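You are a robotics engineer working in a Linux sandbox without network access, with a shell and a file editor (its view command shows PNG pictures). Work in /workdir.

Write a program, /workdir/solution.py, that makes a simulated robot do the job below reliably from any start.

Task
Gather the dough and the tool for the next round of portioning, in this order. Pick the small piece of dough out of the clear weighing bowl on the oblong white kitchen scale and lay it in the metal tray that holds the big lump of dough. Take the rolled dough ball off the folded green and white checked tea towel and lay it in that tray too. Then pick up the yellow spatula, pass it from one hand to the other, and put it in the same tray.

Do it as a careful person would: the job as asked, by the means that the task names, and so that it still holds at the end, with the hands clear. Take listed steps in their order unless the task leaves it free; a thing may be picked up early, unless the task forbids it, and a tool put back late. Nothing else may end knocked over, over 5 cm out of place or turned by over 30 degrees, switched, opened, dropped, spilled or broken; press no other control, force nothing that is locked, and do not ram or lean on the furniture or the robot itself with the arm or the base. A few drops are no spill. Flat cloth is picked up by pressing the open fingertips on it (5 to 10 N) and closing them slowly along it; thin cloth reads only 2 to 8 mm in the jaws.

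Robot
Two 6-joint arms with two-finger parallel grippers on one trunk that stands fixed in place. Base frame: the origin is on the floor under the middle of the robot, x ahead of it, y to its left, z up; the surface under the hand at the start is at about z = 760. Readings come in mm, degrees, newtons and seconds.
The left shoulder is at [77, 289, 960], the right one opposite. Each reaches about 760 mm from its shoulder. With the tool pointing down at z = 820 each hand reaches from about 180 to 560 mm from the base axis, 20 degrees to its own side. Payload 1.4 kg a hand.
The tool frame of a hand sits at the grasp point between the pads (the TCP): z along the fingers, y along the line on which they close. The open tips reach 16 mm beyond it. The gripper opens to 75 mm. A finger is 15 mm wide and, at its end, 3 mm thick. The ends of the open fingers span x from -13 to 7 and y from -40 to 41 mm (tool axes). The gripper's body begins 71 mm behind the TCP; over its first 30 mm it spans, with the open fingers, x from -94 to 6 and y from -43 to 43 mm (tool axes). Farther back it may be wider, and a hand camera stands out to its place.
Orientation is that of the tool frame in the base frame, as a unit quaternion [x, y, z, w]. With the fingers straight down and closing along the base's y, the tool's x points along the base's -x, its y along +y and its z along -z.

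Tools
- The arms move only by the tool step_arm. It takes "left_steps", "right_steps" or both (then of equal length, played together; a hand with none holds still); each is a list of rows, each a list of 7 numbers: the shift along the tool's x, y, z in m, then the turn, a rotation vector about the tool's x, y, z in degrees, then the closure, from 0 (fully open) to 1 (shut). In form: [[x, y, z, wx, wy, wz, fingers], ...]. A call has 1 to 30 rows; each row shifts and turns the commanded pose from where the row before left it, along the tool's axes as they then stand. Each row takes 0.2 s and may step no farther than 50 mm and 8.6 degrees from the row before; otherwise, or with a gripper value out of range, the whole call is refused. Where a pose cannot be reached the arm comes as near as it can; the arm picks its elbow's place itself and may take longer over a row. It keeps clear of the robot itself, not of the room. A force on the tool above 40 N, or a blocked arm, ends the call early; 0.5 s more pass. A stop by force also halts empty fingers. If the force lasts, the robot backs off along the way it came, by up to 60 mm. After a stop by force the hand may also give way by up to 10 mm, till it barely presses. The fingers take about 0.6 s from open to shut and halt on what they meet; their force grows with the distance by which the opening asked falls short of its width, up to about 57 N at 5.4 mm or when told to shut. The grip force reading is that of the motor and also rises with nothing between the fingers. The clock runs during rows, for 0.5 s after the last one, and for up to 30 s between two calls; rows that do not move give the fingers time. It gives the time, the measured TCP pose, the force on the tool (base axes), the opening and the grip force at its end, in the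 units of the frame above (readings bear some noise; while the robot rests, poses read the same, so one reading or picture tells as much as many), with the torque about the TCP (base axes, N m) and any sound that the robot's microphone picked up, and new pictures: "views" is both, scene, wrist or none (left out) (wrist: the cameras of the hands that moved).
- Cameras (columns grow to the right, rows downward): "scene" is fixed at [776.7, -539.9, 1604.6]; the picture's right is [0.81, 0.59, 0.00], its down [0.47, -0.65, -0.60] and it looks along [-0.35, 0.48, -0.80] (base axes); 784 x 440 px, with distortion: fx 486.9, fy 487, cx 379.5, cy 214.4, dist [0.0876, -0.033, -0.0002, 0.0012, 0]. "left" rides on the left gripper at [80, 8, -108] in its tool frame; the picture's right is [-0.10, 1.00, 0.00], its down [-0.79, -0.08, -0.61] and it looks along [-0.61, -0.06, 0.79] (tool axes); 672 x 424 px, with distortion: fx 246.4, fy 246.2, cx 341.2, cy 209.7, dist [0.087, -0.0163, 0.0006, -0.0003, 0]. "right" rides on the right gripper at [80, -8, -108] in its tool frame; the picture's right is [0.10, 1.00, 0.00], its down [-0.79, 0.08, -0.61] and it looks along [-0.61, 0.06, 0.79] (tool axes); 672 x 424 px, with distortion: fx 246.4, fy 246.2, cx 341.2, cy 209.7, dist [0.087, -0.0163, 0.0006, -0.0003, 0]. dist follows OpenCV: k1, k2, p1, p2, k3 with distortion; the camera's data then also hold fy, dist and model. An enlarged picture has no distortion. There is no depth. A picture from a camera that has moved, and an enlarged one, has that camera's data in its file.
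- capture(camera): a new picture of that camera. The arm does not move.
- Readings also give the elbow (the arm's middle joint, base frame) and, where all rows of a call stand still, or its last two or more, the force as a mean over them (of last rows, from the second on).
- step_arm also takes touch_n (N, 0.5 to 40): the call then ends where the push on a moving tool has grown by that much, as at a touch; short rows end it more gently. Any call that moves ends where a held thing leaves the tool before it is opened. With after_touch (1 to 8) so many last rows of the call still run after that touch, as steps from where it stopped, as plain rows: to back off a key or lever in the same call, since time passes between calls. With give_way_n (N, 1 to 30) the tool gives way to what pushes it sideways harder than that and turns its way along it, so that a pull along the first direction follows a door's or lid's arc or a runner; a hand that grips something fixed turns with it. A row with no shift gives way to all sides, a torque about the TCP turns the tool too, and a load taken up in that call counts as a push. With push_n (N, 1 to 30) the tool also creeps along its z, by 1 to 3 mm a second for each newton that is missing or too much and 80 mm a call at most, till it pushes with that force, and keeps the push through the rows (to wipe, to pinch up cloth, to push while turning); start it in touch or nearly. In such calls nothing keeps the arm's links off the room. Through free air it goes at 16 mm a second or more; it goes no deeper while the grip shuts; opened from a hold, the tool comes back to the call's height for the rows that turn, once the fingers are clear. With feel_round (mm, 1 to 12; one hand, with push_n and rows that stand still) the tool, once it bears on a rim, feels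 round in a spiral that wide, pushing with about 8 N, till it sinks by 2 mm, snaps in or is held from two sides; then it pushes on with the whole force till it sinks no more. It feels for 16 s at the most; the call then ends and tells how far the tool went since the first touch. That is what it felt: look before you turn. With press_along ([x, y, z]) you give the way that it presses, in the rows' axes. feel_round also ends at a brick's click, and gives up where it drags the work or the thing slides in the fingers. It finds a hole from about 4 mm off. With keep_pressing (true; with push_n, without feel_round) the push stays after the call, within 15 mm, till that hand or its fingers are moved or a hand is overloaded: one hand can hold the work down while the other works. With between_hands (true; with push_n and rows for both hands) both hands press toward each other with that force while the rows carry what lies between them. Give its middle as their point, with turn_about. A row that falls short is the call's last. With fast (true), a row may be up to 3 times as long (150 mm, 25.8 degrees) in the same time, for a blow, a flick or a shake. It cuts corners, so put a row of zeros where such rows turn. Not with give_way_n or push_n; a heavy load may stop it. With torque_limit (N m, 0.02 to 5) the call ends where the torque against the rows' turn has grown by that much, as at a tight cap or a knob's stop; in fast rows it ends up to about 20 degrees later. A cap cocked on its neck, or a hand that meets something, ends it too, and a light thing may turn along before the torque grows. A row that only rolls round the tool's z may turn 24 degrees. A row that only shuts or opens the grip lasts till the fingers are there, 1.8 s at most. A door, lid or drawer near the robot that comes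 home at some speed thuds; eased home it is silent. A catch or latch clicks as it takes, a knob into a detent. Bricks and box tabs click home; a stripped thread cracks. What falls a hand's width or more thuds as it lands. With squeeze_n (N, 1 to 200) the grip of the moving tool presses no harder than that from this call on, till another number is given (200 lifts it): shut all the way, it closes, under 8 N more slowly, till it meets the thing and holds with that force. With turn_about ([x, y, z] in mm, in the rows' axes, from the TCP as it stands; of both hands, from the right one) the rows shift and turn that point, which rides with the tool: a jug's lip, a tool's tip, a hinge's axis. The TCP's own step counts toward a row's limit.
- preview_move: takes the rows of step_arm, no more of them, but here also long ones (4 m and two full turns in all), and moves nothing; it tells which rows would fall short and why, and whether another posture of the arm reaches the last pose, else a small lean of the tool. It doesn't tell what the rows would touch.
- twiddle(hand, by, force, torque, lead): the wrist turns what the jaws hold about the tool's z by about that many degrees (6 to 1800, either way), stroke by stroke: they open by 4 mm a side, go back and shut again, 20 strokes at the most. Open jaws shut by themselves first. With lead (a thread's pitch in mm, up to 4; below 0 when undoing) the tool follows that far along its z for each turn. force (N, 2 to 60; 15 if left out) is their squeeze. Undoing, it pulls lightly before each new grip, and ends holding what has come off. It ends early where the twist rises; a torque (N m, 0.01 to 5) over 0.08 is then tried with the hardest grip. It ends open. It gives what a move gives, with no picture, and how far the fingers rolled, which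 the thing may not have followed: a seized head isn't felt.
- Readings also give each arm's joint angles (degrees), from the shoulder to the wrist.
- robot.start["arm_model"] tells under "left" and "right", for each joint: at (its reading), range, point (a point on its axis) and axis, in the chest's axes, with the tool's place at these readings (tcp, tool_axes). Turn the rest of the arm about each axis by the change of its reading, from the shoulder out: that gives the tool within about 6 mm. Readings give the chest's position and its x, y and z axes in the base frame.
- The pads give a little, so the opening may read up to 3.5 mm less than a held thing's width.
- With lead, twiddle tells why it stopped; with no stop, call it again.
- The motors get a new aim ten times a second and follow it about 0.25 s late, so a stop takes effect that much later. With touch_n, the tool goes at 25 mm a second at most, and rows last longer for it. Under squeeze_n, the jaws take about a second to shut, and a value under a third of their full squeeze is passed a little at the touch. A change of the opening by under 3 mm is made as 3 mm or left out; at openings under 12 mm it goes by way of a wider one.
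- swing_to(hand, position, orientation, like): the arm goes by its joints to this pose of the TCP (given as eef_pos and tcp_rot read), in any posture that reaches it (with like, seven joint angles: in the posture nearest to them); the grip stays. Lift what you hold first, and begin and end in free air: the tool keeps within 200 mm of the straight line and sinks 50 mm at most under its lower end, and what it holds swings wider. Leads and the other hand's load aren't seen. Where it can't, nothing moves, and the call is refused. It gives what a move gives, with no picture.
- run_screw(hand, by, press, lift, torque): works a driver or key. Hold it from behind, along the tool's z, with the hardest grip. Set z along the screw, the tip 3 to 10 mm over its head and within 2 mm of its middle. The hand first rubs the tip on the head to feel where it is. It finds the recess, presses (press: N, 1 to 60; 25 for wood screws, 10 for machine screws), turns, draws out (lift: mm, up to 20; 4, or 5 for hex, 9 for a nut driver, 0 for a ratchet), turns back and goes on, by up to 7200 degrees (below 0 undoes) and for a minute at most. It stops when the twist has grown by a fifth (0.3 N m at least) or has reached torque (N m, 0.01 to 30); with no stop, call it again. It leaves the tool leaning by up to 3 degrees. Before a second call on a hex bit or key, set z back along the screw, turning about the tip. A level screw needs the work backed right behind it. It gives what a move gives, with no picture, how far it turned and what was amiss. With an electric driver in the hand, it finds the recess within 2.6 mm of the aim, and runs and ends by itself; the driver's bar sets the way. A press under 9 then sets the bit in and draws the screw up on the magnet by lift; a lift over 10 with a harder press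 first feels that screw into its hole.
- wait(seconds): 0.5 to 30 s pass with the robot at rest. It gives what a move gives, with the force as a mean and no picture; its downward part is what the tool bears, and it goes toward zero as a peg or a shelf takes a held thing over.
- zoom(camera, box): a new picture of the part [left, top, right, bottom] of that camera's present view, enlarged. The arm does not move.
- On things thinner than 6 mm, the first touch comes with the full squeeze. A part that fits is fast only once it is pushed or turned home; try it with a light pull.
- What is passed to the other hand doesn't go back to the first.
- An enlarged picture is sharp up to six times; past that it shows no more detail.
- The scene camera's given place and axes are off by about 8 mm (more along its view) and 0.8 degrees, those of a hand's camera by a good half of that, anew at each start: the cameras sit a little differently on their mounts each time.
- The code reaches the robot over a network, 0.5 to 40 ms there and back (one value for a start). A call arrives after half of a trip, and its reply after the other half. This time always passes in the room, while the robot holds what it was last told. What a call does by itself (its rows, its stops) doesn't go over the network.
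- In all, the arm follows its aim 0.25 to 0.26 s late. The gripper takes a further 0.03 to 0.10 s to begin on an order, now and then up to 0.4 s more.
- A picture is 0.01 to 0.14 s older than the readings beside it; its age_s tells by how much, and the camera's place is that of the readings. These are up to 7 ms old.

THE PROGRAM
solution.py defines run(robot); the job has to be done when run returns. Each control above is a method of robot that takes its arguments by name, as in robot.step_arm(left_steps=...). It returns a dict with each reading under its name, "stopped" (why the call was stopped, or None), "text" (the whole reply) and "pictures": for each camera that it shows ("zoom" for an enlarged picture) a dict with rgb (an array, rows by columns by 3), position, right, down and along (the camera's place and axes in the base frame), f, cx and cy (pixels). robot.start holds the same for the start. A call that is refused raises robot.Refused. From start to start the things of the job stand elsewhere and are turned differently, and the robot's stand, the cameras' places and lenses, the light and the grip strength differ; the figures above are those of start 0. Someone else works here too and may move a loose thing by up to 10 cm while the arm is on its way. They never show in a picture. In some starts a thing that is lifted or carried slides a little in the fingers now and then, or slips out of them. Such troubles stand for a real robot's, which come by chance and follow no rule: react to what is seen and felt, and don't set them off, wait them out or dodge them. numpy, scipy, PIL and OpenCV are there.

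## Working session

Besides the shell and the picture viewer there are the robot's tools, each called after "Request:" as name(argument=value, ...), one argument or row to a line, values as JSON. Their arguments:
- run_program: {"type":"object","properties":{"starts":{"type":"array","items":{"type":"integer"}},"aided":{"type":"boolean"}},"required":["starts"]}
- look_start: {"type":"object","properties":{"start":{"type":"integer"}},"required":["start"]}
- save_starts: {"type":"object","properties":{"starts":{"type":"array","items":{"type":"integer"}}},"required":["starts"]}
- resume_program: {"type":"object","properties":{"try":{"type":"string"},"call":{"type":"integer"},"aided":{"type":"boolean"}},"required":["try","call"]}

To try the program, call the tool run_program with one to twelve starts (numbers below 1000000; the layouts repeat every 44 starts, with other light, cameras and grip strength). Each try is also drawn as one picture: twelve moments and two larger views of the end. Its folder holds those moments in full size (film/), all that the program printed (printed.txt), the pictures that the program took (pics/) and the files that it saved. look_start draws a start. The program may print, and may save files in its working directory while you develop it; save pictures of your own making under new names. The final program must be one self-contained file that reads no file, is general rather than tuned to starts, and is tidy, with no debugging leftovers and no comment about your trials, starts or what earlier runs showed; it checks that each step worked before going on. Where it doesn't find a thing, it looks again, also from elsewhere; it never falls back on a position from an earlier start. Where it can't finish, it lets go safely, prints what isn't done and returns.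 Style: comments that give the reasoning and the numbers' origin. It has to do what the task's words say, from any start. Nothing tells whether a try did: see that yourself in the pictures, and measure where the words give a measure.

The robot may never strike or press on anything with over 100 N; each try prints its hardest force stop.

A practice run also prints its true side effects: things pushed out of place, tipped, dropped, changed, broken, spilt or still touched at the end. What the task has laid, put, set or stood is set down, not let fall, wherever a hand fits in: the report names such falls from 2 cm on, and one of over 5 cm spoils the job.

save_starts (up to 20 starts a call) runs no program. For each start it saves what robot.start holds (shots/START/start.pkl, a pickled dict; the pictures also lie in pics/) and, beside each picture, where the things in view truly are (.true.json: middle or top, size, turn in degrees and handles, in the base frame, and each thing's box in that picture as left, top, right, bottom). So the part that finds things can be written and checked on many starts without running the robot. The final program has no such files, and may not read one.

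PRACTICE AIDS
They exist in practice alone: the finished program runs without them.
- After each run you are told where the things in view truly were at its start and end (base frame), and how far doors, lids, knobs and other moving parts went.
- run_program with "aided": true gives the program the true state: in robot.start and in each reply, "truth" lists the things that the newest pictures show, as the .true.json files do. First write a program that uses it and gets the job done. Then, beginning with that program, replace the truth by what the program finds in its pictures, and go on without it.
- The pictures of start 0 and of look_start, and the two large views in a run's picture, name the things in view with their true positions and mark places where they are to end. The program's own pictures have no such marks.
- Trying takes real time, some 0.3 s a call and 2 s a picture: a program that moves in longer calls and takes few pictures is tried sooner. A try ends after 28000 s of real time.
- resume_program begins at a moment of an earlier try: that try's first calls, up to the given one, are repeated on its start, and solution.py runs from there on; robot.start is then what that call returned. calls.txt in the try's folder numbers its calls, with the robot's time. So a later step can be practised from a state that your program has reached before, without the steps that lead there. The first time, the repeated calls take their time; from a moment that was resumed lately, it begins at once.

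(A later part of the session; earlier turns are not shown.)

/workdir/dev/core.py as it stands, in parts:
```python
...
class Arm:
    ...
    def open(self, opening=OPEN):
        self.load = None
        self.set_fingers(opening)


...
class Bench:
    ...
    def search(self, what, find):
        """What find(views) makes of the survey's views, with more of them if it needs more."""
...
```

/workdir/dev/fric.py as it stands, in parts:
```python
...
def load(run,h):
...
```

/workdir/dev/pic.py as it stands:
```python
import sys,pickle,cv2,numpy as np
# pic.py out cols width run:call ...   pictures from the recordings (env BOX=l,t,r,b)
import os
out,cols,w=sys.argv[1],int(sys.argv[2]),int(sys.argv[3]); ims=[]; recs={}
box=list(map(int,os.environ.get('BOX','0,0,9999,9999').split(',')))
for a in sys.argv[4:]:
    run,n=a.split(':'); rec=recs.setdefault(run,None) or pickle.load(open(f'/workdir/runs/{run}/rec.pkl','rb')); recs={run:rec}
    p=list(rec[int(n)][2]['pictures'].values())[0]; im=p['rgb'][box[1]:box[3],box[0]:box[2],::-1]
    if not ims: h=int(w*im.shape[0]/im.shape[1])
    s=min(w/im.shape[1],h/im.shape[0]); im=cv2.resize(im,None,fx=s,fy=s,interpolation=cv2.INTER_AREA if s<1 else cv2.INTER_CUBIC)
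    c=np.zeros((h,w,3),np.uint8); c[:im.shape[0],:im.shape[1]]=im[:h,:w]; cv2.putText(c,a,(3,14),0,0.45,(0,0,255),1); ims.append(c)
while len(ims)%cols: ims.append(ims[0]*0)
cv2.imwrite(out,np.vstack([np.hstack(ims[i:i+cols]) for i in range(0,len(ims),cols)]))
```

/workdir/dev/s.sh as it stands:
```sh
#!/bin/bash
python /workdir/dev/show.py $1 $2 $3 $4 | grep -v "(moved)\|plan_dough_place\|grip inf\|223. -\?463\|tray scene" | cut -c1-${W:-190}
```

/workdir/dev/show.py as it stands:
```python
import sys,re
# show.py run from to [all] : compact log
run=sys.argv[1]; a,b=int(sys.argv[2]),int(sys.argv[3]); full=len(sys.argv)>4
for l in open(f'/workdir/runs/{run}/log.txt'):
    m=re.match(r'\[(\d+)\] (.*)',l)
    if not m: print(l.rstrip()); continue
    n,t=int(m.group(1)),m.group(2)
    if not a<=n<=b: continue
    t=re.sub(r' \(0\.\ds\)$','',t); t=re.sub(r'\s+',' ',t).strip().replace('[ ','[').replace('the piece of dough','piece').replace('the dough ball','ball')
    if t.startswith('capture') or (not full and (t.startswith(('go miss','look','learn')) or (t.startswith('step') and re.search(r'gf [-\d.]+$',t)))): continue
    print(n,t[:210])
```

```bash
cd /workdir; cat runs/043_start51/printed.txt | head -12; dev/s.sh 043_start51 18 130 | grep -v "step\|  miss\|capture" | head -70
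```

```text
the piece of dough: it isn't in the right hand any more
the piece of dough: it doesn't show where it was
the piece of dough: it doesn't show where it was
the piece of dough: it doesn't show where it was
the piece of dough: it doesn't show where it was
the piece of dough: it doesn't show where it was
the piece of dough: it doesn't show where it was
the piece of dough: it is nowhere to be seen
Stopped: the piece of dough didn't get into the tray in 8 attempts. Still to be put in the tray: the piece of dough, the dough ball, the spatula.
18 fit bowl scene reach 100 -> [722.4 -184.6 35.5] 0.56 [('weighing bowl', [722.0, -179.0, 833.0], -144.0)]
18 plan_dough_grip 14.1 right [734.8 -145. 825.5] tilt 53 q [14. 71. 40. 14. -9. -26.] radius 13.0 focus [0. 0. 0.] crowd 4.4 open 40
19 travel right [600.9 -155.1 1010. ] tilt 40 q [15. 39. 51. 47. 3. 1.] miss [1.9 0.8 1.7]
20 spot piece right True mark 39 used True [740.5 -137.9 813.5] err [-2.5 -1.9 1.5] size 14.9 slim 1.51
20 plan_dough_grip 19.8 right [732.5 -139.7 824.5] tilt 52 q [13. 72. 39. 15. -3. -16.] radius 12.1 focus [-12.8 -11.3 0. ] crowd 10.0 open 47
20 plan_bowl_turn 7.8 [692.8 -189.7 140.5] (2.1s)
20 plan_stroke right [601.3 -202.9 860.4] tilt 46 q [18. 45. 77. 35. -39. -105.] from [722.4 -184.6 35.5] to [692.8 -189.7 110.5] goal [692.8 -189.7 140.5]
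21 travel right [578. -204.5 898.8] tilt 46 q [19. 37. 81. 40. -39. -106.] miss [-1.1 -1.7 -2.8]
23 settle right miss [0.1 1.5 2.1] rot [0.1 -0.2 -0.3]
25 fit bowl scene reach 30 -> [719.4 -183.6 42.5] 0.41 [('weighing bowl', [721.0, -176.0, 834.0], -142.0)]
30 fit bowl scene reach 100 -> [721.4 -182.6 38.5] 0.56 [('weighing bowl', [722.0, -177.0, 833.0], -142.0)]
30 plan_stroke right [601.4 -207.2 860.4] tilt 46 q [17. 43. 81. 30. -37. -101.] from [721.4 -182.6 38.5] to [692.8 -189.7 111.4] goal [692.8 -189.7 140.5]
31 travel right [578.3 -210. 898.8] tilt 46 q [18. 35. 85. 35. -37. -101.] miss [-0.1 -0.5 1.8]
33 settle right miss [0.3 0.8 0.9] rot [-0.1 -0.1 -0.1]
35 fit bowl scene reach 30 -> [718.4 -181.6 45. ] 0.38 [('weighing bowl', [721.0, -173.0, 834.0], -140.0)]
43 fit bowl scene reach 30 -> [686.8 -187.7 107.5] 0.55 [('weighing bowl', [690.0, -180.0, 834.0], -73.0)]
49 fit bowl scene reach 100 -> [692.8 -186.7 113. ] 0.68 [('weighing bowl', [695.0, -180.0, 833.0], -69.0)]
49 plan_stroke right [608.3 -216.6 861.7] tilt 28 q [6. 44. 75. 32. -5. -73.] from [692.8 -186.7 113. ] to [692.8 -189.7 140.5] goal [692.8 -189.7 140.5]
50 travel right [591.6 -223.7 902.9] tilt 28 q [6. 37. 76. 37. -5. -73.] miss [2.2 -1.9 -0.6]
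52 settle right miss [-0.1 -1.4 0.1] rot [-0. -0.1 -0.4]
54 fit bowl scene reach 30 -> [690.8 -185.7 112. ] 0.56 [('weighing bowl', [694.0, -180.0, 833.0], -69.0)]
58 fit bowl scene reach 30 -> [687.8 -185.7 139.5] 0.50 [('weighing bowl', [692.0, -179.0, 833.0], -40.0)]
64 fit bowl scene reach 100 -> [692.8 -188.7 139.5] 0.66 [('weighing bowl', [697.0, -183.0, 833.0], -39.0)]
64 plan_dough_grip 0.9 right [639.7 -185.5 822.1] tilt 30 q [9. 65. 42. 45. 18. 30.] radius 12.1 focus [-12.8 -11.3 0. ] crowd 0.0 open 38
65 travel right [552.4 -213.2 1010. ] tilt 30 q [10. 33. 56. 58. 3. 2.] miss [0.9 -1.2 0.4]
66 spot piece right True mark 40 used True [645.6 -175.5 813.5] err [-2.4 -2.5 1.5] size 14.9 slim 1.52
66 plan_dough_grip 1.3 right [641. -174.4 822.1] tilt 30 q [14. 66. 41. 44. -11. -23.] radius 12.1 focus [13.2 -6.9 0. ] crowd 0.0 open 39
67 travel right [608.8 -181.4 932.1] tilt 30 q [14. 53. 39. 58. -11. -23.] miss [1.3 -1.3 1.3]
69 spot piece right True mark 40 used True [646.1 -175.3 813.4] err [-1.9 -2.3 1.4] size 14.4 slim 1.42
71 spot piece right True mark 40 used True [646.3 -175.3 813. ] err [-1.7 -2.3 1. ] size 13.8 slim 1.34
73 spot piece right True mark 40 used False [646.3 -175.3 813. ] err [-1.7 -2.3 1. ]
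75 settle right miss [-0.1 0.7 -0.6] rot [-0.1 0.1 0.1]
85 presses False 20.2
94 presses False 17.5
103 presses False 12.2
105 follow_grip False [-0.2 -0. 9.4] err [-0.9 -3.3 0.8]
107 follow_grip False [-0.2 -0. 9.4] err [-1.6 -3.8 1.8]
112 withdraw
113 spot piece scene False mark None used False [633.4 -177.8 813.5] err [-18.6 -14.8 1.5]
114 travel right [631.2 -199.3 925. ] tilt 30 q [10. 58. 33. 57. 3. 1.] miss [2.1 -0.1 -0.3]
115 spot piece right False mark None used False [633.4 -177.8 813.5] err [-18.6 -14.8 1.5]
116 travel right [523.6 -175.8 925. ] tilt 10 q [15. 51. 42. 74. 3. 1.] miss [-2.1 -1.4 -0.9]
117 spot piece right True mark 41 used True [648.9 -164.4 813.5] err [-3.1 -1.4 1.5] size 22.8 slim 2.43
119 fit bowl scene reach 100 -> [692.8 -189.7 140.5] 0.67 [('weighing bowl', [696.0, -184.0, 833.0], -39.0)]
119 plan_dough_grip 1.2 right [643.8 -162.3 821.8] tilt 36 q [17. 64. 46. 38. -19. -32.] radius 12.1 focus [13.2 -6.9 0. ] crowd 0.0 open 38
120 travel right [543. -170.6 1010. ] tilt 30 q [15. 34. 56. 58. 3. 1.] miss [1.9 -0.1 0.9]
121 spot piece right False mark None used False [648.9 -164.4 813.5] err [-3.1 -1.4 1.5]
122 travel right [523.6 -175.8 1050. ] tilt 30 q [15. 31. 50. 66. 3. 1.] miss [1.1 -0.3 0.7]
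123 spot piece right False mark None used False [648.9 -164.4 813.5] err [-3.1 -1.4 1.5]
124 travel right [600.9 -155.1 960. ] tilt 30 q [15. 52. 36. 60. 3. 1.] miss [0.1 0.5 1.1]
125 spot piece right False mark None used False [648.9 -164.4 813.5] err [-3.1 -1.4 1.5]
128 withdraw
129 spot piece scene False mark None used False [648.9 -164.4 813.5] err [-3.1 -1.4 1.5]
130 travel right [620.2 -149.9 925. ] tilt 30 q [15. 59. 31. 57. 3. 1.] miss [0.9 0.9 1.6]
```

```bash
cd /workdir; sed -n '/^\[74\]/,/^\[112\]/p' runs/043_start51/log.txt | cut -c1-150; BOX=186,0,486,260 python dev/pic.py dev/m1.png 3 500 043_start51:71 043_start51:73 043_start51:105 043_start51:107 043_start51:115 043_start51:117
```

```text
[74]    step r 10 rows -> [ 644.5 -169.9  827.5] F [-8.3 -3.  -0.4] w 40.0 gf 0.1 
[74] go       miss [ 1.8 -1.1  0.9] (0.0s)
[75]    step r 4 rows -> [ 642.4 -168.3  826.4] F [-8.3 -2.3 -0.7] w 40.0 gf 0.3 
[75] go       miss [-0.1  0.7 -0.6] (0.0s)
[75] settle right miss [-0.1  0.7 -0.6] rot [-0.1  0.1  0.1] (0.0s)
[76]    step r 4 rows -> [ 643.3 -168.2  826. ] F [ 0.6 -1.   0.6] w 24.0 gf 0.0 
[77]    step r 4 rows -> [ 643.3 -167.4  824.9] F [-4.8 -1.6  0. ] w 20.2 gf 0.0 
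[85] presses False 20.2 (0.0s)
[86]    step r 4 rows -> [ 642.3 -167.5  827. ] F [-8.9 -2.5  0.2] w 17.5 gf 0.1 
[94] presses False 17.5 (0.0s)
[95]    step r 4 rows -> [ 643.6 -167.5  825.5] F [13.   2.9  0.4] w 12.2 gf 0.9 
[103] presses False 12.2 (0.0s)
[104]    step r 4 rows -> [ 643.9 -167.4  823.6] F [5.4 1.3 1.2] w 12.4 gf 0.6 
[105]    capture right
[105] follow_grip False [-0.2 -0.   9.4] err [-0.9 -3.3  0.8] (0.1s)
[106]    step r 12 rows -> [ 629.6 -171.2  868. ] F [8.2 2.5 0.5] w 0.2 gf 52.0 
[106] go       miss [-1.5 -0.6 -1. ] (0.0s)
[107]    capture right
[107] follow_grip False [-0.2 -0.   9.4] err [-1.6 -3.8  1.8] (0.1s)
[108]    step r 4 rows -> [ 628.6 -170.8  868.1] F [8.  2.2 1. ] w 36.2 gf 0.0 
[109]    step r 8 rows -> [ 617.1 -169.9  888.9] F [ 7.   1.6 -0.8] w 36.2 gf 0.0 
[109] go       miss [ 0.5 -2.2 -1.2] (0.0s)
[110]    step r 5 rows -> [ 618.4 -171.4  905.2] F [-2.8 -0.1  0.1] w 36.2 gf 0.0 
[110] go       miss [ 1.7 -1.   1.1] (0.0s)
[111]    step r 27 rows -> [ 222.3 -464.2 1019.6] F [ 3.1 -1.6  1.3] w 36.2 gf 0.0 
[111] go       miss [-1.1  1.7  1.3] (0.0s)
[111] travel right [ 223. -463. 1020.] tilt 0 q [-47.   0.  96.  83.   2.   3.] miss [-1.1  1.7  1.3] (0.0s)
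[112]    step r 4 rows -> [ 220.9 -464.3 1019.6] F [ 1.2 -1.3  0.7] w 75.0 gf 0.0 
```

View /workdir/dev/m1.png

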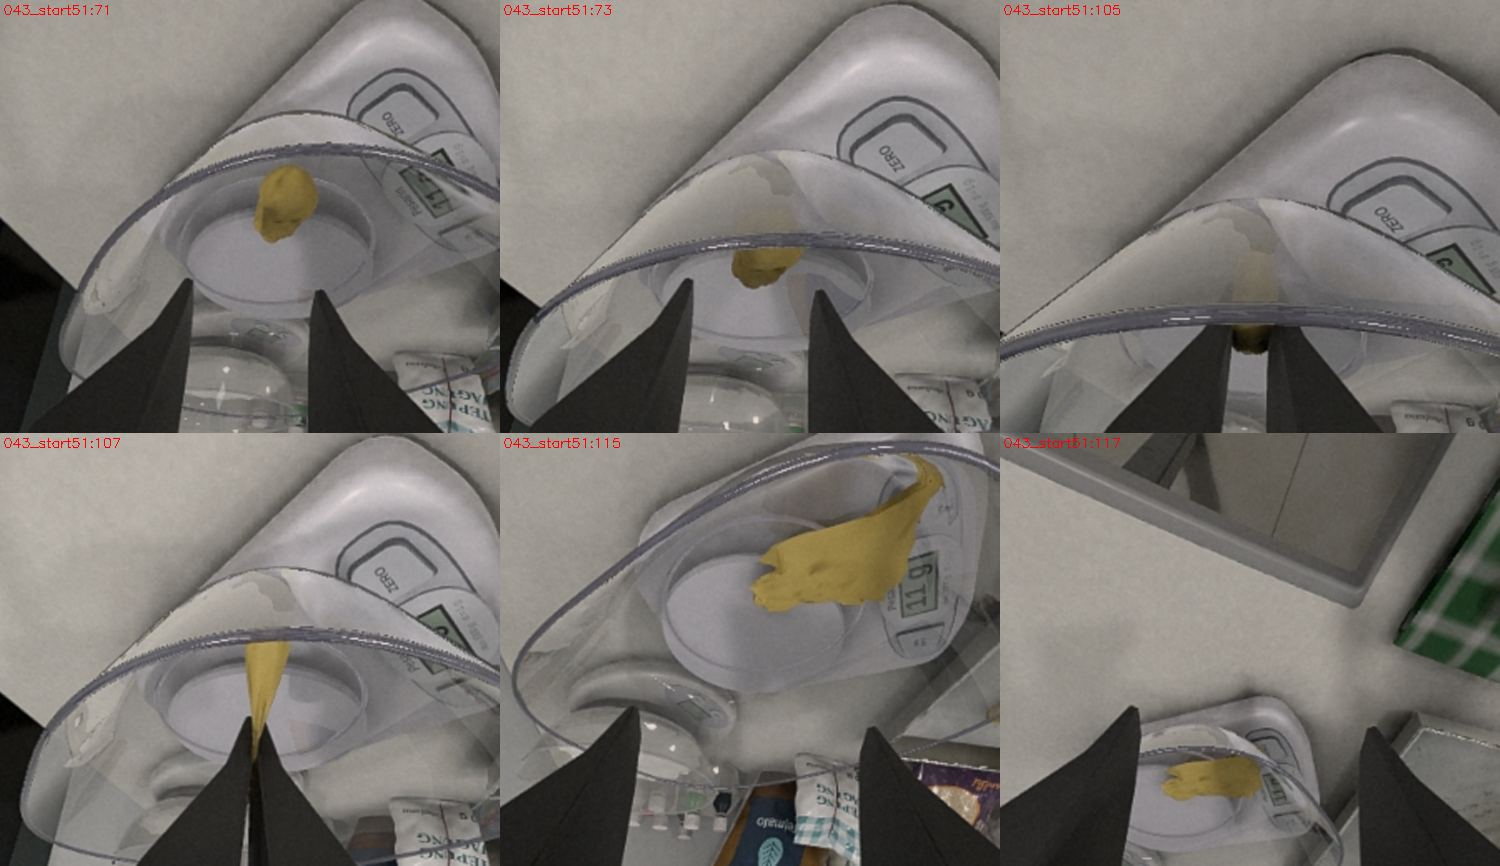

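```bash
cd /workdir; python - <<'EOF'
import pickle
rec=pickle.load(open('runs/043_start51/rec.pkl','rb'))
for n in (76,77,86,95,96,97,103,104,106):
    name,k,r=rec[n]; print(n,name,{a:(b if a!='right_steps' else [round(x[6],3) for x in b]) for a,b in k.items()},r['time'],r['right_gripper_width'],r['right_grasp_force'],[x for x in r if x not in rec[76][2]])
print(rec[104][2]['text'])
EOF
cat dev/x_grip.py dev/x_grip2.py dev/x_squeeze.py; cat dev/t_press.py
```

```text
76 step_arm {'right_steps': [0.676, 0.676, 0.676, 0.676], 'squeeze_n': 200} 192.7 24.0 0.0 []
77 step_arm {'right_steps': [0.736, 0.736, 0.736, 0.736], 'squeeze_n': 200} 194.3 20.2 0.0 []
86 step_arm {'right_steps': [0.777, 0.777, 0.777, 0.777]} 204.6 17.5 0.1 []
95 step_arm {'right_steps': [0.813, 0.813, 0.813, 0.813]} 214.8 12.2 0.9 []
96 wait {'seconds': 0.5} 215.9 15.2 0.1 []
97 wait {'seconds': 0.5} 216.9 15.2 0.1 []
103 wait {'seconds': 0.5} 223.1 15.2 0.1 []
104 step_arm {'right_steps': [1.0, 1.0, 1.0, 1.0], 'squeeze_n': 1} 224.6 12.4 0.6 []
106 step_arm {'right_steps': [1.0, 1.0, 1.0, 1.0, 1.0, 1.0, 1.0, 1.0, 1.0, 1.0, 1.0, 1.0]} 227.7 0.2 52.0 []
time: 224.6
left_eef_pos: [224.3, 458.4, 1023.3]
left_tcp_rot: [-0.399, 0.917, 0.0, 0.016]
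left_force: [0.2, 0.5, -0.7]
left_mean force: [0.02, 0.17, 0.15]
left_ft_torque: [0.03, -0.07, 0.01]
left_gripper_width: 75.0
left_grasp_force: 0.1
left_joint angles: [-44.9, -0.8, 0.0, 95.3, 83.8, 89.2, 2.1]
left_elbow: [72.0, 310.8, 1224.2]
right_eef_pos: [643.9, -167.4, 823.6]
right_tcp_rot: [0.094, 0.958, -0.004, 0.272]
right_force: [5.4, 1.3, 1.2]
right_mean force: [5.5, 1.68, 1.06]
right_ft_torque: [-0.06, 0.03, 0.05]
right_gripper_width: 12.4
right_grasp_force: 0.6
right_joint angles: [14.1, 66.5, 0.0, 40.1, 43.5, 100.6, 22.5]
right_elbow: [314.1, -236.0, 1065.0]
right joints allow a turn about the tool's z of: [90.0, -140.0]
chest position: [0.2, 0.0, 960.0]
chest axes: [[1.0, 0.0, 0.0], [0.0, 1.0, 0.0], [0.0, 0.0, 1.0]]


def _run(robot):
    bench = Bench(robot)
    bench.survey()
    class NoBowl:
        def holds(self, p): return False
    cal = bench.calibration
    tray = bench.room.trays[1]
    balls = [m.copy() for m, k in zip(cal.marks, cal.kinds) if k == "dough" and tray.holds(m)]
    dist = lambda m: min(np.linalg.norm((m - arm_base(h))[:2]) for h in SIDE)
    balls = sorted([m for m in balls if 250 < dist(m) < 600], key=dist)[:12]
    def truth(near):
        r = _REC[-1][2]
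        T = [np.array(t["centre"]) for t in r.get("truth") or [] if "dough" in t["name"] and "centre" in t]
        return min(T, key=lambda t: np.linalg.norm(t - near))
    gf = lambda arm: _REC[-1][2][arm.hand + "_grasp_force"]
    for n, m in enumerate(balls):
        v = VARIANTS[n % len(VARIANTS)]
        tray.filled &= np.linalg.norm((tray.cells() - m)[:, :2], axis=1) > 22
        bench.room.redraw()
        d = Dough(bench, "b", m, NoBowl())
        arm = min(bench.arms.values(), key=lambda a: np.linalg.norm(m - arm_base(a.hand)))
        cost, pose, opening = plan_dough_grip(arm, bench.room, m, 13.0, np.zeros(3))
        if cost > 12: continue
        try:
            off = pose[0] - m
            bench.move(arm, arm.above(pose, 65)); arm.open(opening)
            view = bench.eyes.look(arm.hand)
            arm.go(arm.above(pose, 28), pace=12)
            view = bench.eyes.look(arm.hand)
            m = cal.marks[np.linalg.norm(cal.marks - m, axis=1).argmin()].copy()
            pose = arm.shifted((m + off, pose[1]))
            arm.settle(pose)
            o = []
            def note(): o.append("%.1f/%.1f" % (arm.opening, gf(arm)))
            def inhand(): return (truth(arm.pose[0]) - arm.pose[0]) @ arm.pose[1]
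            h0 = inhand()
            if v == "W":
                for w in (30.5, 26, 21.5): arm.set_fingers(w, squeeze_n=200)
                note()
                if arm.opening > 21.85: arm.set_fingers(arm.opening - 3); note()
                arm.closure = 1 - arm.opening / OPEN
            elif v[0] == "F":
                arm.set_fingers(29, squeeze_n=200)
                arm.set_fingers(float(v[2:]), squeeze_n=float(v[1])); note()
            elif v == "S":
                arm.set_fingers(29, squeeze_n=200)
                arm.set_fingers(0, squeeze_n=1); note()
                arm.closure = 1 - arm.opening / OPEN
            arm.go(arm.above(arm.pose, 45), pace=10); note(); h1 = inhand()
            top = arm.pose
            side = unit(np.cross(Z, top[0] - arm_base(arm.hand)))
            for s in (60, -60, 0):
                arm.go(arm.shifted(top, s * side), pace=30)
            note(); robot.wait(seconds=5); h2 = inhand()
            print(v, *o, "slid %.0f %.0f" % (np.linalg.norm(h1 - h0), np.linalg.norm(h2 - h0)), end=" | ")
            arm.settle((pose[0] + 3 * Z, pose[1]), within=3)
            arm.set_fingers(40, squeeze_n=200)
            arm.go(arm.above(arm.pose, 60), pace=20)
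        except Trouble as t:
            print("T", str(t)[:40], end=" | ")
VARIANTS = ["W", "F121", "S"]


def _run(robot):
    bench = Bench(robot)
    bench.survey()
    class NoBowl:
        def holds(self, p): return False
    cal = bench.calibration
    tray = bench.room.trays[1]
    balls = [m.copy() for m, k in zip(cal.marks, cal.kinds) if k == "dough" and tray.holds(m)]
    dist = lambda m: min(np.linalg.norm((m - arm_base(h))[:2]) for h in SIDE)
    balls = sorted([m for m in balls if 250 < dist(m) < 600], key=dist)[:12]
    def truth(near):
        r = _REC[-1][2]
        T = [np.array(t["centre"]) for t in r.get("truth") or [] if "dough" in t["name"] and "centre" in t]
        return min(T, key=lambda t: np.linalg.norm(t - near))
    gf = lambda arm: _REC[-1][2][arm.hand + "_grasp_force"]
    for n, m in enumerate(balls):
        v = VARIANTS[n % len(VARIANTS)]
        tray.filled &= np.linalg.norm((tray.cells() - m)[:, :2], axis=1) > 22
        bench.room.redraw()
        d = Dough(bench, "b", m, NoBowl())
        arm = min(bench.arms.values(), key=lambda a: np.linalg.norm(m - arm_base(a.hand)))
        cost, pose, opening = plan_dough_grip(arm, bench.room, m, 13.0, np.zeros(3))
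        if cost > 12: continue
        try:
            off = pose[0] - m
            bench.move(arm, arm.above(pose, 65)); arm.open(opening)
            view = bench.eyes.look(arm.hand)
            arm.go(arm.above(pose, 28), pace=12)
            view = bench.eyes.look(arm.hand)
            m = cal.marks[np.linalg.norm(cal.marks - m, axis=1).argmin()].copy()
            pose = arm.shifted((m + off, pose[1]))
            arm.settle(pose)
            def inhand(): return (truth(arm.pose[0]) - arm.pose[0]) @ arm.pose[1]
            for w in (23.0, 20.0, 17.0):
                h0 = inhand(); t0 = truth(arm.pose[0])
                for x in (w + 9, w + 4.5, w): arm.set_fingers(x, squeeze_n=200)
                f = [gf(arm)]; w0 = arm.opening
                arm.closure = 1 - arm.opening / OPEN
                for _ in range(7): robot.wait(seconds=0.5); f.append(gf(arm))
                arm.go(arm.above(arm.pose, 30), pace=10); h1 = inhand()
                top = arm.pose
                side = unit(np.cross(Z, top[0] - arm_base(arm.hand)))
                if np.linalg.norm(h1 - h0) < 20:
                    for s in (60, 0): arm.go(arm.shifted(top, s * side), pace=30)
                g = [gf(arm)]
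                for _ in range(5): robot.wait(seconds=0.5); g.append(gf(arm))
                h2 = inhand()
                _log("DATA", w, w0, arm.opening, f, g, "%.0f %.0f" % (np.linalg.norm(h1 - h0), np.linalg.norm(h2 - h0)))
                if np.linalg.norm(h2 - h0) < 10:
                    arm.settle((pose[0] + 1 * Z, pose[1]), within=3)
                    arm.set_fingers(38, squeeze_n=200)
                else:
                    arm.set_fingers(38, squeeze_n=200)
                moved = truth(t0) - t0
                if np.linalg.norm(moved) > 12: break
                pose = (pose[0] + moved * [1, 1, 0], pose[1])
                arm.settle(pose)
            arm.go(arm.above(arm.pose, 60), pace=20)
        except Trouble as t:
            print("T", str(t)[:40], end=" | ")
VARIANTS = ["W", "F121", "S"]


_close = Dough.close_on
def _weak(s, arm, chord):
    _close(s, arm, chord)
    s._force = True
_fg = Dough.follow_grip
_CNT = {}
def _fg2(s):
    r = _fg(s); n = _CNT[s.name] = _CNT.get(s.name, 0) + 1
    if n == 2 and r:
        _log("SQUEEZE", s.arm.set_fingers(0, squeeze_n=1))
    return r
Dough.follow_grip = _fg2
import pickle,sys,glob,numpy as np
for d in sorted(sum([glob.glob(f'/workdir/runs/{p}') for p in sys.argv[1:]],[])):
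    try: R=pickle.load(open(d+'/rec.pkl','rb'))
    except Exception: continue
    cur=[];h='right'
    for i,(n,k,r) in enumerate(R):
        if n=='wait': cur.append(r[h+'_grasp_force']); w=r[h+'_gripper_width']
        else:
            if cur: print(d.split('/')[-1],i,'cmd %.1f'%c,'w',w,cur); cur=[]
            if n=='step_arm': h='left' if 'left_steps' in k else 'right'; c=75*(1-k[h+'_steps'][-1][6])
```

```bash
cd /workdir; grep -l "F121\|slid" runs/*/printed.txt | while read f; do echo $f; cat $f | tr '|' '\n' | head -14; done; grep -h DATA runs/*/log.txt | cut -c1-150 | head -70
```

```text
runs/003_start1/printed.txt
/workdir/runs/003_start1 ['Refused', 'start']
<class 'list'>
[53, 111, 282, 264] {'position': array([ 770.3,  428.5, 1524.2]), 'right': array([-0.8044,  0.5941,  0.    ]), 'down': array([ 0.4265,  0.5774, -0.6962]), 'along': array([-0.4136, -0.56  , -0.7178]), 'f': 1723.4, 'cx': 998.3, 'cy': 299.4, 'age_s': 0.024, 'rgb': (443, 784, 3)} dict_keys(['stopped', 'text', '2.91 times; it has an f, cx and cy of its own', 'truth', 'pictures']) 2.91 times; it has an f, cx and cy of its own
[412, 199, 553, 293] {'position': array([ 770.3,  428.5, 1524.2]), 'right': array([-0.8044,  0.5941,  0.    ]), 'down': array([ 0.4265,  0.5774, -0.6962]), 'along': array([-0.4136, -0.56  , -0.7178]), 'f': 2801.6, 'cx': -91.7, 'cy': 72.5, 'age_s': 0.051, 'rgb': (443, 784, 3)} dict_keys(['stopped', 'text', '4.73 times; it has an f, cx and cy of its own', 'truth', 'pictures']) 4.73 times; it has an f, cx and cy of its own
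[333, 16, 724, 277] {'position': array([ 770.3,  428.5, 1524.2]), 'right': array([-0.8044,  0.5941,  0.    ]), 'down': array([ 0.4265,  0.5774, -0.6962]), 'along': array([-0.4136, -0.56  , -0.7178]), 'f': 1014.5, 'cx': 144.6, 'cy': 336.3, 'age_s': 0.045, 'rgb': (443, 784, 3)} dict_keys(['stopped', 'text', '1.71 times; it has an f, cx and cy of its own', 'truth', 'pictures']) 1.71 times; it has an f, cx and cy of its own
[205, 0, 511, 129] {'position': array([ 770.3,  428.5, 1524.2]), 'right': array([-0.8044,  0.5941,  0.    ]), 'down': array([ 0.4265,  0.5774, -0.6962]), 'along': array([-0.4136, -0.56  , -0.7178]), 'f': 1529.3, 'cx': 446.8, 'cy': 578.7, 'age_s': 0.038, 'rgb': (443, 784, 3)} dict_keys(['stopped', 'text', '2.58 times; it has an f, cx and cy of its own', 'truth', 'pictures']) 2.58 times; it has an f, cx and cy of its own
{'position': array([ 236.8,  112.2, 1086.4]), 'right': array([0.1008, 0.9949, 0.0028]), 'down': array([ 0.7827, -0.0811,  0.617 ]), 'along': array([ 0.6142, -0.06  , -0.7869]), 'f': 655.7, 'cx': 338.8, 'cy': 210.4, 'age_s': 0.035, 'rgb': (422, 672, 3)}
{'stopped': None, 'text': 'right hand would fall short: row 1 (row 1: joint 4 at its end (1 is at the shoulder); short by 222.0 mm and 0.0 degrees; no clear posture reaches the last pose from here)', 'right hand would fall short': 'row 1 (row 1: joint 4 at its end (1 is at the shoulder); short by 222.0 mm and 0.0 degrees; no clear posture reaches the last pose from here)', 'truth': [{'name': 'dough piece', 'centre': [643.0, -336.0, 812.0], 'corners': [[659.0, -336.0, 813.0], [649.0, -320.0, 809.0], [629.0, -343.0, 809.0], [633.0, -351.0, 814.0]], 'top_z': 823.0}, {'name': 'work tray', 'top': [608.0, -81.0, 763.0], 'size': [263.0, 262.0], 'yaw': -86.0}, {'name': 'dough ball', 'centre': [380.0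, -230.0, 786.0], 'corners': [[394.0, -229.0, 788.0], [383.0, -217.0, 787.0], [366.0, -231.0, 789.0], [381.0, -242.0, 783.0]], 'top_z': 800.0}, {'name': 'spatula', 'centre': [235.0, 0.0, 763.0], 'size': [184.0, 41.0, 8.0], 'yaw': -37.0, 'tilt': 0, 'foot_top_z': [759.0, 767.0]}, {'name': 'work tray', 'centre': [608.0, -81.0, 774.0], 'size': [292.0, 291.0, 28.0], 'yaw': -86.0, 'tilt': 0, 'foot_top_z': [760.0, 788.0]}, {'name': 'folded tea towel', 'centre': [355.0, -205.0, 768.0], 'size': [158.0, 164.0, 17.0], 'yaw': -90.0, 'tilt': 0, 'foot_top_z': [759.0, 777.0]}, {'name': 'dough ball', 'centre': [514.0, 147.0, 773.0], 'corners': [[524.0, 154.0, 774.0], [511.0, 160.0, 775.0], [503.0, 140.0, 774.0], [517.0, 135.0, 775.0]], 'top_z': 786.0}, {'name': 'scale zero button', 'centre': [532.0, -329.0, 787.0], 'handles': [[532.0, -329.0, 789.0]], 'moves': 'slides', 'axis': [0.0, 0.0, -1.0], 'now': -0.0, 'shut_open': [0.0, 2.0]}, {'name': 'dough ball', 'centre': [562.0, 144.0, 774.0], 'corners': [[574.0, 146.0, 775.0], [561.0, 157.0, 774.0], [549.0, 145.0, 774.0], [562.0, 133.0, 773.0]], 'top_z': 786.0}, {'name': 'dough ball', 'centre': [574.0, 97.0, 774.0], 'corners': [[586.0, 100.0, 774.0], [569.0, 109.0, 774.0], [561.0, 92.0, 775.0], [577.0, 83.0, 775.0]], 'top_z': 787.0}, {'name': 'dough ball', 'centre': [561.0, 195.0, 772.0], 'corners': [[574.0, 191.0, 774.0], [569.0, 205.0, 773.0], [548.0, 199.0, 775.0], [562.0, 182.0, 773.0]], 'top_z': 786.0}, {'name': 'scale power button', 'centre': [604.0, -277.0, 787.0], 'handles': [[604.0, -277.0, 789.0]], 'moves': 'slides', 'axis': [0.0, 0.0, -1.0], 'now': -0.0, 'shut_open': [0.0, 2.0]}, {'name': 'dough ball', 'centre': [561.0, 239.0, 774.0], 'corners': [[574.0, 242.0, 775.0], [563.0, 253.0, 774.0], [547.0, 237.0, 775.0], [558.0, 227.0,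 775.0]], 'top_z': 786.0}, {'name': 'tray of dough balls', 'centre': [566.0, 225.0, 774.0], 'size': [299.0, 295.0, 28.0], 'yaw': -87.0, 'tilt': 0, 'foot_top_z': [760.0, 788.0]}, {'name': 'dough ball', 'centre': [604.0, 148.0, 772.0], 'corners': [[617.0, 144.0, 774.0], [613.0, 157.0, 773.0], [593.0, 152.0, 775.0], [605.0, 135.0, 773.0]], 'top_z': 786.0}, {'name': 'dough ball', 'centre': [620.0, 101.0, 773.0], 'corners': [[631.0, 95.0, 774.0], [624.0, 112.0, 774.0], [607.0, 105.0, 774.0], [615.0, 87.0, 775.0]], 'top_z': 787.0}], 'pictures': {}}
{'stopped': None, 'text': "time: 1.5\nleft_eef_pos: [317.6, 104.9, 979.4]\nleft_tcp_rot: [0.002, 1.0, 0.001, 0.003]\nleft_force: [0.1, -0.1, 0.0]\nleft_mean force: [-0.03, -0.14, -0.12]\nleft_ft_torque: [0.01, 0.0, 0.01]\nleft_gripper_width: 0.0\nleft_grasp_force: 38.5\nleft_joint angles: [33.1, 19.1, 0.0, 82.3, 78.4, 90.3, 32.9]\nleft_elbow: [149.0, 242.0, 1209.8]\nright_eef_pos: [317.0, -237.9, 978.8]\nright_tcp_rot: [0.003, 1.0, -0.001, 0.003]\nright_force: [-0.6, -1.2, -0.5]\nright_mean force: [0.18, -0.32, 0.25]\nright_ft_torque: [0.0, 0.01, 0.01]\nright_gripper_width: 75.0\nright_grasp_force: 0.1\nright_joint angles: [11.7, 7.3, 0.0, 97.1, 75.3, 90.2, 12.0]\nright_elbow: [112.1, -288.8, 1222.0]\nleft joints allow a turn about the tool's z of: [160.0, -80.0]\nchest position: [-0.0, 0.1, 959.9]\nchest axes: [[1.0, 0.0, 0.0], [0.0, 1.0, 0.0], [0.0, 0.0, 1.0]]", 'time': 1.5, 'left_eef_pos': [317.6, 104.9, 979.4], 'left_tcp_rot': [0.002, 1.0, 0.001, 0.003], 'left_force': [0.1, -0.1, 0.0], 'left_mean force': [-0.03, -0.14, -0.12], 'left_ft_torque': [0.01, 0.0, 0.01], 'left_gripper_width': 0.0, 'left_grasp_force': 38.5, 'left_joint angles': [33.1, 19.1, 0.0, 82.3, 78.4, 90.3, 32.9], 'left_elbow': [149.0, 242.0, 1209.8], 'right_eef_pos':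 [317.0, -237.9, 978.8], 'right_tcp_rot': [0.003, 1.0, -0.001, 0.003], 'right_force': [-0.6, -1.2, -0.5], 'right_mean force': [0.18, -0.32, 0.25], 'right_ft_torque': [0.0, 0.01, 0.01], 'right_gripper_width': 75.0, 'right_grasp_force': 0.1, 'right_joint angles': [11.7, 7.3, 0.0, 97.1, 75.3, 90.2, 12.0], 'right_elbow': [112.1, -288.8, 1222.0], "left joints allow a turn about the tool's z of": [160.0, -80.0], 'chest position': [-0.0, 0.1, 959.9], 'chest axes': [[1.0, 0.0, 0.0], [0.0, 1.0, 0.0], [0.0, 0.0, 1.0]]}
runs/035_start34/printed.txt
W 21.3/0.0 21.3/0.0 21.3/0.1 slid 48 50 
 S 3.8/9.9 5.2/3.9 5.2/3.8 slid 3 1 
 W 21.0/0.1 21.0/0.3 21.0/0.3 slid 1 2 
 F121 19.2/0.7 19.2/0.2 19.2/0.3 slid 2 3 
 S 13.6/1.0 13.6/0.7 13.6/0.6 slid 4 5 
 W 21.3/0.1 21.3/0.1 21.3/0.0 slid 43 43 
 F121 20.6/0.1 20.6/0.1 20.6/0.3 slid 1 1 
 runs/035_start76/printed.txt
W 22.0/0.1 19.2/0.0 19.2/0.3 19.2/0.0 slid 1 2 
 F121 20.3/0.4 20.3/0.0 20.3/0.1 slid 2 1 
 S 14.0/1.1 13.6/0.8 13.6/1.0 slid 2 3 
 W 22.0/0.0 19.9/0.2 19.9/0.0 19.9/0.1 slid 7 7 
 S 15.4/1.3 15.4/0.5 15.4/0.4 slid 2 1 
 W 21.3/0.8 21.3/0.2 21.3/0.5 slid 1 1 
 F121 19.2/0.0 19.2/0.0 19.2/0.3 slid 1 1 
 S 14.0/1.1 13.6/0.0 13.6/0.8 slid 2 2 
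 W 21.7/0.5 21.7/0.7 21.7/0.0 slid 2 1 
 F121 18.9/0.3 18.9/0.0 19.2/0.0 slid 47 47 
 runs/035_start83/printed.txt
W 21.1/0.1 21.1/0.1 21.1/0.1 slid 23 24 
 S 13.7/1.8 13.5/0.5 13.5/0.1 slid 3 3 
 W 21.6/0.4 21.4/0.1 21.4/0.1 slid 2 2 
 F121 19.6/0.0 18.8/0.1 18.8/0.1 slid 46 43 
 S 12.3/0.7 12.2/0.7 12.2/0.3 slid 3 4 
 W 21.3/0.2 21.3/0.4 21.3/0.5 slid 3 5 
 runs/039_start34/printed.txt
the piece of dough: it slides in the fingers
the spatula: it has been moved
[52] DATA 23.0 23.1 23.1 [0.9, 0.4, 0.0, 0.2, 0.1, 0.8, 0.2, 0.4] [0.1, 0.0, 0.6, 0.2, 0.1, 0.3] 2 3
[73] DATA 20.0 19.9 19.9 [0.2, 0.3, 0.1, 0.0, 0.5, 0.5, 0.5, 0.1] [0.7, 0.8, 0.0, 0.3, 0.2, 0.3] 1 2
[96] DATA 17.0 18.2 18.2 [0.0, 0.1, 0.2, 0.1, 0.0, 0.0, 0.2, 0.0] [0.0, 0.0, 0.0, 0.1, 0.1, 0.1] 5 5
[124] DATA 23.0 23.1 23.1 [0.1, 0.2, 0.3, 0.6, 0.1, 0.1, 0.1, 0.1] [0.3, 0.0, 0.1, 0.1, 0.3, 0.1] 1 2
[148] DATA 20.0 20.3 20.3 [0.9, 0.8, 0.2, 0.1, 0.8, 0.5, 0.4, 1.0] [0.4, 0.4, 0.2, 0.5, 0.1, 0.4] 2 2
[170] DATA 17.0 18.2 18.2 [0.0, 0.1, 0.2, 0.1, 0.0, 0.1, 0.0, 0.1] [0.0, 0.1, 0.1, 0.1, 0.0, 0.1] 4 4
[199] DATA 23.0 23.1 23.1 [1.1, 0.4, 0.6, 0.3, 0.2, 0.2, 0.2, 0.3] [0.1, 0.1, 0.1, 0.0, 0.2, 0.0] 6 4
[220] DATA 20.0 20.3 20.3 [0.1, 0.6, 0.0, 0.4, 0.3, 0.1, 0.3, 0.1] [0.6, 0.1, 0.1, 0.2, 0.5, 0.1] 1 2
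[243] DATA 17.0 15.4 15.4 [0.8, 0.9, 0.4, 0.5, 1.3, 0.9, 0.0, 1.2] [0.1, 0.0, 0.7, 0.9, 1.0, 0.2] 1 2
[271] DATA 23.0 23.4 23.4 [0.0, 0.0, 0.1, 0.0, 0.1, 0.0, 0.1, 0.2] [0.1, 0.0, 0.1, 0.0, 0.0, 0.1] 27 27
[292] DATA 20.0 20.3 20.3 [0.0, 0.1, 0.3, 0.2, 0.0, 0.5, 0.5, 0.8] [0.5, 0.3, 0.2, 0.3, 0.2, 0.6] 1 1
[314] DATA 17.0 17.5 17.5 [0.3, 0.2, 0.0, 0.1, 0.0, 0.6, 0.1, 0.4] [0.1, 0.0, 0.0, 0.1, 0.0, 0.0] 3 1
[343] DATA 23.0 22.8 22.8 [0.3, 0.3, 0.3, 0.1, 0.3, 0.4, 0.4, 0.2] [0.1, 0.2, 0.0, 0.0, 0.2, 0.2] 2 2
[367] DATA 20.0 19.6 19.6 [0.0, 0.3, 0.2, 0.0, 0.4, 0.0, 0.0, 0.2] [0.4, 0.6, 0.2, 0.1, 0.0, 0.3] 1 1
[391] DATA 17.0 16.8 16.8 [0.3, 0.5, 0.1, 0.1, 0.3, 0.2, 0.4, 0.2] [0.2, 0.1, 0.6, 0.4, 0.0, 0.4] 1 1
[421] DATA 23.0 22.8 22.8 [0.4, 0.3, 0.4, 0.2, 0.3, 0.4, 0.3, 0.1] [0.0, 0.4, 0.7, 0.5, 0.3, 0.1] 3 2
[444] DATA 20.0 19.6 19.6 [0.2, 0.1, 0.4, 0.2, 0.1, 0.4, 0.5, 0.3] [0.8, 0.1, 0.3, 0.2, 0.3, 0.5] 2 1
[465] DATA 17.0 16.8 16.8 [0.7, 0.3, 0.1, 0.1, 0.3, 0.8, 0.6, 0.0] [0.1, 0.0, 0.5, 0.2, 0.2, 0.4] 1 1
[493] DATA 23.0 22.8 22.8 [0.2, 0.2, 0.0, 0.3, 0.3, 0.0, 0.3, 0.1] [0.5, 0.6, 0.3, 0.1, 0.3, 0.1] 2 4
[515] DATA 20.0 19.9 19.9 [0.1, 0.1, 0.3, 0.2, 0.1, 0.2, 0.0, 0.9] [0.2, 0.2, 0.0, 0.0, 0.8, 0.4] 2 2
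[536] DATA 17.0 16.8 16.8 [0.5, 0.0, 0.2, 0.5, 0.2, 0.9, 0.1, 0.0] [0.1, 0.1, 0.6, 0.5, 0.3, 0.1] 2 3
[566] DATA 23.0 22.8 22.8 [0.5, 0.3, 0.4, 0.3, 0.2, 0.0, 0.6, 0.5] [0.1, 0.3, 0.2, 0.2, 0.4, 0.1] 3 3
[587] DATA 20.0 19.9 19.9 [0.4, 0.5, 0.3, 0.4, 0.6, 0.8, 0.4, 0.3] [0.1, 0.3, 0.1, 0.1, 0.1, 0.1] 1 1
[609] DATA 17.0 17.1 16.8 [0.8, 0.3, 0.1, 0.1, 0.4, 0.2, 0.7, 0.1] [0.5, 0.6, 0.3, 0.2, 0.4, 0.8] 1 1
[41] DATA 23.0 23.4 23.8 [0.0, 0.1, 0.0, 0.1, 0.0, 0.1, 0.1, 0.2] [0.0, 0.1, 0.2, 0.0, 0.0, 0.0] 29 29
[63] DATA 20.0 19.9 19.9 [0.5, 0.5, 0.1, 0.4, 0.2, 0.4, 0.0, 0.1] [0.5, 0.0, 0.4, 0.0, 0.0, 0.1] 2 2
[84] DATA 17.0 16.8 16.8 [0.8, 0.5, 0.6, 0.6, 0.9, 0.4, 0.6, 0.8] [0.5, 0.0, 0.6, 0.2, 0.3, 0.1] 1 1
[112] DATA 23.0 22.8 22.8 [0.2, 0.2, 0.5, 0.0, 0.0, 0.2, 0.5, 0.3] [0.3, 0.2, 0.4, 0.2, 0.0, 0.2] 2 1
[134] DATA 20.0 19.6 19.6 [0.7, 0.8, 1.2, 0.8, 1.1, 0.5, 0.6, 0.4] [0.0, 0.1, 0.7, 0.1, 0.0, 0.5] 1 1
[155] DATA 17.0 16.8 16.8 [0.2, 0.0, 0.1, 0.1, 0.0, 0.0, 0.1, 0.1] [0.0, 0.0, 0.0, 0.1, 0.0, 0.2] 29 29
[182] DATA 23.0 23.1 23.1 [0.4, 0.0, 0.1, 0.1, 0.0, 0.1, 0.5, 0.0] [0.1, 0.0, 0.1, 0.3, 0.3, 0.5] 2 2
[203] DATA 20.0 19.9 19.9 [0.2, 0.2, 0.5, 0.1, 0.1, 0.5, 0.1, 0.7] [0.1, 0.3, 0.1, 0.1, 0.4, 0.4] 1 1
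[225] DATA 17.0 17.1 17.1 [0.3, 0.3, 0.1, 0.5, 0.5, 0.1, 0.5, 0.9] [0.1, 0.7, 0.2, 0.3, 0.6, 0.2] 1 0
[255] DATA 23.0 23.1 23.1 [0.1, 0.0, 0.3, 0.1, 0.1, 0.2, 0.4, 0.0] [0.1, 0.3, 0.1, 0.0, 0.1, 0.1] 3 2
[274] DATA 20.0 21.3 21.3 [0.1, 0.0, 0.1, 0.0, 0.1, 0.1, 0.1, 0.0] [0.2, 0.0, 0.2, 0.1, 0.1, 0.0] 31 31
[295] DATA 17.0 17.1 17.1 [0.5, 0.2, 0.1, 0.4, 0.3, 0.1, 0.3, 0.0] [0.5, 0.1, 0.2, 0.5, 0.0, 0.2] 1 1
[323] DATA 23.0 23.4 23.4 [0.3, 0.4, 0.2, 0.1, 0.5, 0.3, 0.2, 0.1] [0.1, 0.2, 0.3, 0.3, 0.1, 0.3] 1 1
[342] DATA 20.0 20.3 20.3 [0.1, 0.0, 0.1, 0.1, 0.1, 0.0, 0.0, 0.1] [0.0, 0.1, 0.1, 0.1, 0.0, 0.1] 35 35
[368] DATA 23.0 23.4 23.4 [0.0, 0.1, 0.1, 0.1, 0.0, 0.0, 0.0, 0.0] [0.0, 0.0, 0.0, 0.0, 0.1, 0.1] 5 5
[389] DATA 20.0 20.6 20.3 [0.1, 0.4, 0.1, 0.1, 0.0, 0.5, 0.5, 0.5] [0.4, 0.2, 0.3, 0.7, 0.6, 0.1] 2 1
[408] DATA 17.0 17.8 17.8 [0.2, 0.1, 0.0, 0.0, 0.1, 0.0, 0.1, 0.1] [0.1, 0.1, 0.1, 0.1, 0.1, 0.1] 25 25
[434] DATA 23.0 22.8 22.8 [0.4, 0.1, 0.5, 0.2, 0.3, 0.3, 0.0, 0.3] [0.0, 0.5, 0.1, 0.5, 0.1, 0.3] 3 2
[455] DATA 20.0 19.9 19.9 [0.2, 0.0, 0.2, 0.0, 0.2, 0.2, 0.4, 0.2] [0.1, 0.3, 0.4, 0.3, 0.4, 0.1] 2 2
[476] DATA 17.0 17.1 17.1 [0.0, 0.0, 0.1, 0.0, 0.1, 0.0, 0.0, 0.1] [0.1, 0.1, 0.1, 0.1, 0.1, 0.0] 4 5
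[504] DATA 23.0 23.1 23.1 [0.1, 0.2, 0.2, 0.2, 0.3, 0.4, 0.1, 0.4] [0.0, 0.4, 0.2, 0.7, 0.0, 0.2] 3 2
[525] DATA 20.0 20.3 20.3 [0.0, 0.0, 0.1, 0.0, 0.1, 0.1, 0.1, 0.0] [0.2, 0.1, 0.0, 0.1, 0.0, 0.0] 6 6
[544] DATA 17.0 17.8 17.8 [0.0, 0.0, 0.1, 0.0, 0.1, 0.0, 0.0, 0.0] [0.0, 0.1, 0.0, 0.0, 0.0, 0.1] 30 30
[573] DATA 23.0 22.8 22.8 [0.6, 0.1, 0.0, 0.1, 0.2, 0.4, 0.4, 0.1] [0.3, 0.0, 0.9, 0.3, 0.3, 0.1] 4 4
[594] DATA 20.0 19.9 19.9 [0.5, 0.1, 0.5, 0.2, 0.2, 0.1, 0.4, 0.6] [0.4, 0.5, 0.2, 0.1, 0.5, 0.1] 3 3
[615] DATA 17.0 17.1 16.8 [0.3, 0.5, 0.1, 0.1, 0.1, 0.0, 0.1, 0.3] [0.0, 0.4, 0.1, 0.2, 0.4, 0.4] 1 2
[643] DATA 23.0 23.1 22.8 [0.2, 0.4, 0.2, 0.2, 0.6, 0.7, 0.2, 0.2] [1.1, 0.2, 0.1, 0.4, 0.4, 0.6] 2 3
[664] DATA 20.0 19.9 19.9 [0.8, 0.1, 0.3, 0.6, 0.2, 0.6, 0.5, 0.4] [0.2, 0.1, 0.4, 0.4, 0.1, 0.3] 3 1
[685] DATA 17.0 17.1 17.1 [0.4, 0.4, 0.3, 0.2, 0.3, 0.3, 0.7, 1.1] [0.3, 0.3, 0.4, 0.4, 0.4, 0.4] 0 2
```

```bash
cd /workdir; cat > dev/t_griplog.py <<'EOF'
import re,sys,glob
# every dough grip: widths, presses, outcome of the lift, and later loss
for d in sorted(sum([glob.glob(f'/workdir/runs/{p}') for p in sys.argv[1:]],[])):
    L=open(d+'/log.txt').read().split('\n'); cur=None; name=''; rad=''
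    for i,l in enumerate(L):
        m=re.search(r'spot the (\w+ \w+)',l)
        if m: name=m.group(1)[:5]
        m=re.search(r'plan_dough_grip \S+ \w+ .*tilt (\d+).* radius (\S+).* open (\d+)',l)
        if m: rad='tilt %s r %s o %s'%m.groups()
        if 'presses' in l and cur is None:
            ws=[]; k=i-1
            while ' step ' in L[k] and ' 4 rows' in L[k]: ws.insert(0,re.search(r' w (\S+) gf (\S+)',L[k]).group(1)); k-=1
            cur=[d.split('/')[-1],l.split()[0],name,rad,*ws]
        if cur:
            if 'presses' in l: cur.append('P'+l.split()[2][0]+':'+l.split()[3])
            elif 'follow_grip' in l:
                w=next(re.search(r' w (\S+)',x).group(1) for x in L[i::-1] if ' step ' in x)
                cur.append('F'+l.split()[2][0]+':'+w)
            elif 'withdraw' in l or 'deliver' in l: print(*cur,'OK' if 'deliver' in l else 'LOST'); cur=None
EOF
python dev/t_griplog.py '03[7-9]*' '04*'
```

```text
037_start22 [36] piece tilt 33 r 12.2 o 39 25.0 21.1 PT:21.1 FT:21.1 FF:21.1 LOST
037_start37 [32] piece tilt 30 r 11.7 o 38 25.0 18.2 PT:18.2 FT:18.2 FF:18.2 LOST
037_start37 [68] piece tilt 12 r 11.2 o 47 29.0 25.2 20.6 PF:20.6 PF:17.8 FT:13.9 FT:13.9 LOST
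037_start39 [43] piece tilt 6 r 12.1 o 38 25.0 21.2 PF:21.2 PF:18.5 FT:14.5 FF:14.5 LOST
037_start9 [33] piece tilt 33 r 12.3 o 39 26.0 20.9 PT:20.9 FT:20.9 FF:20.9 LOST
037_start9 [60] piece tilt 24 r 11.9 o 38 24.9 20.0 PT:20.0 FT:19.8 FT:19.8 OK
037_start9 [90] dough tilt 0 r 14.0 o 42 29.0 25.1 PT:25.1 FF:24.2 LOST
037_start9 [111] dough tilt 0 r 13.7 o 41 29.0 24.0 PT:24.0 FT:24.0 FF:24.0 LOST
037_start9 [158] dough tilt 15 r 11.7 o 38 25.3 20.7 PT:20.7 FF:20.2 LOST
037_start9 [181] dough tilt 17 r 9.2 o 47 30.8 26.8 22.0 16.1 PT:16.1 FT:16.1 FT:16.1 OKTraceback (most recent call last):
  File "/workdir/dev/t_griplog.py", line 4, in <module>
    L=open(d+'/log.txt').read().split('\n'); cur=None; name=''; rad=''
      ~~~~^^^^^^^^^^^^^^
FileNotFoundError: [Errno 2] No such file or directory: '/workdir/runs/038_start37/log.txt'
```

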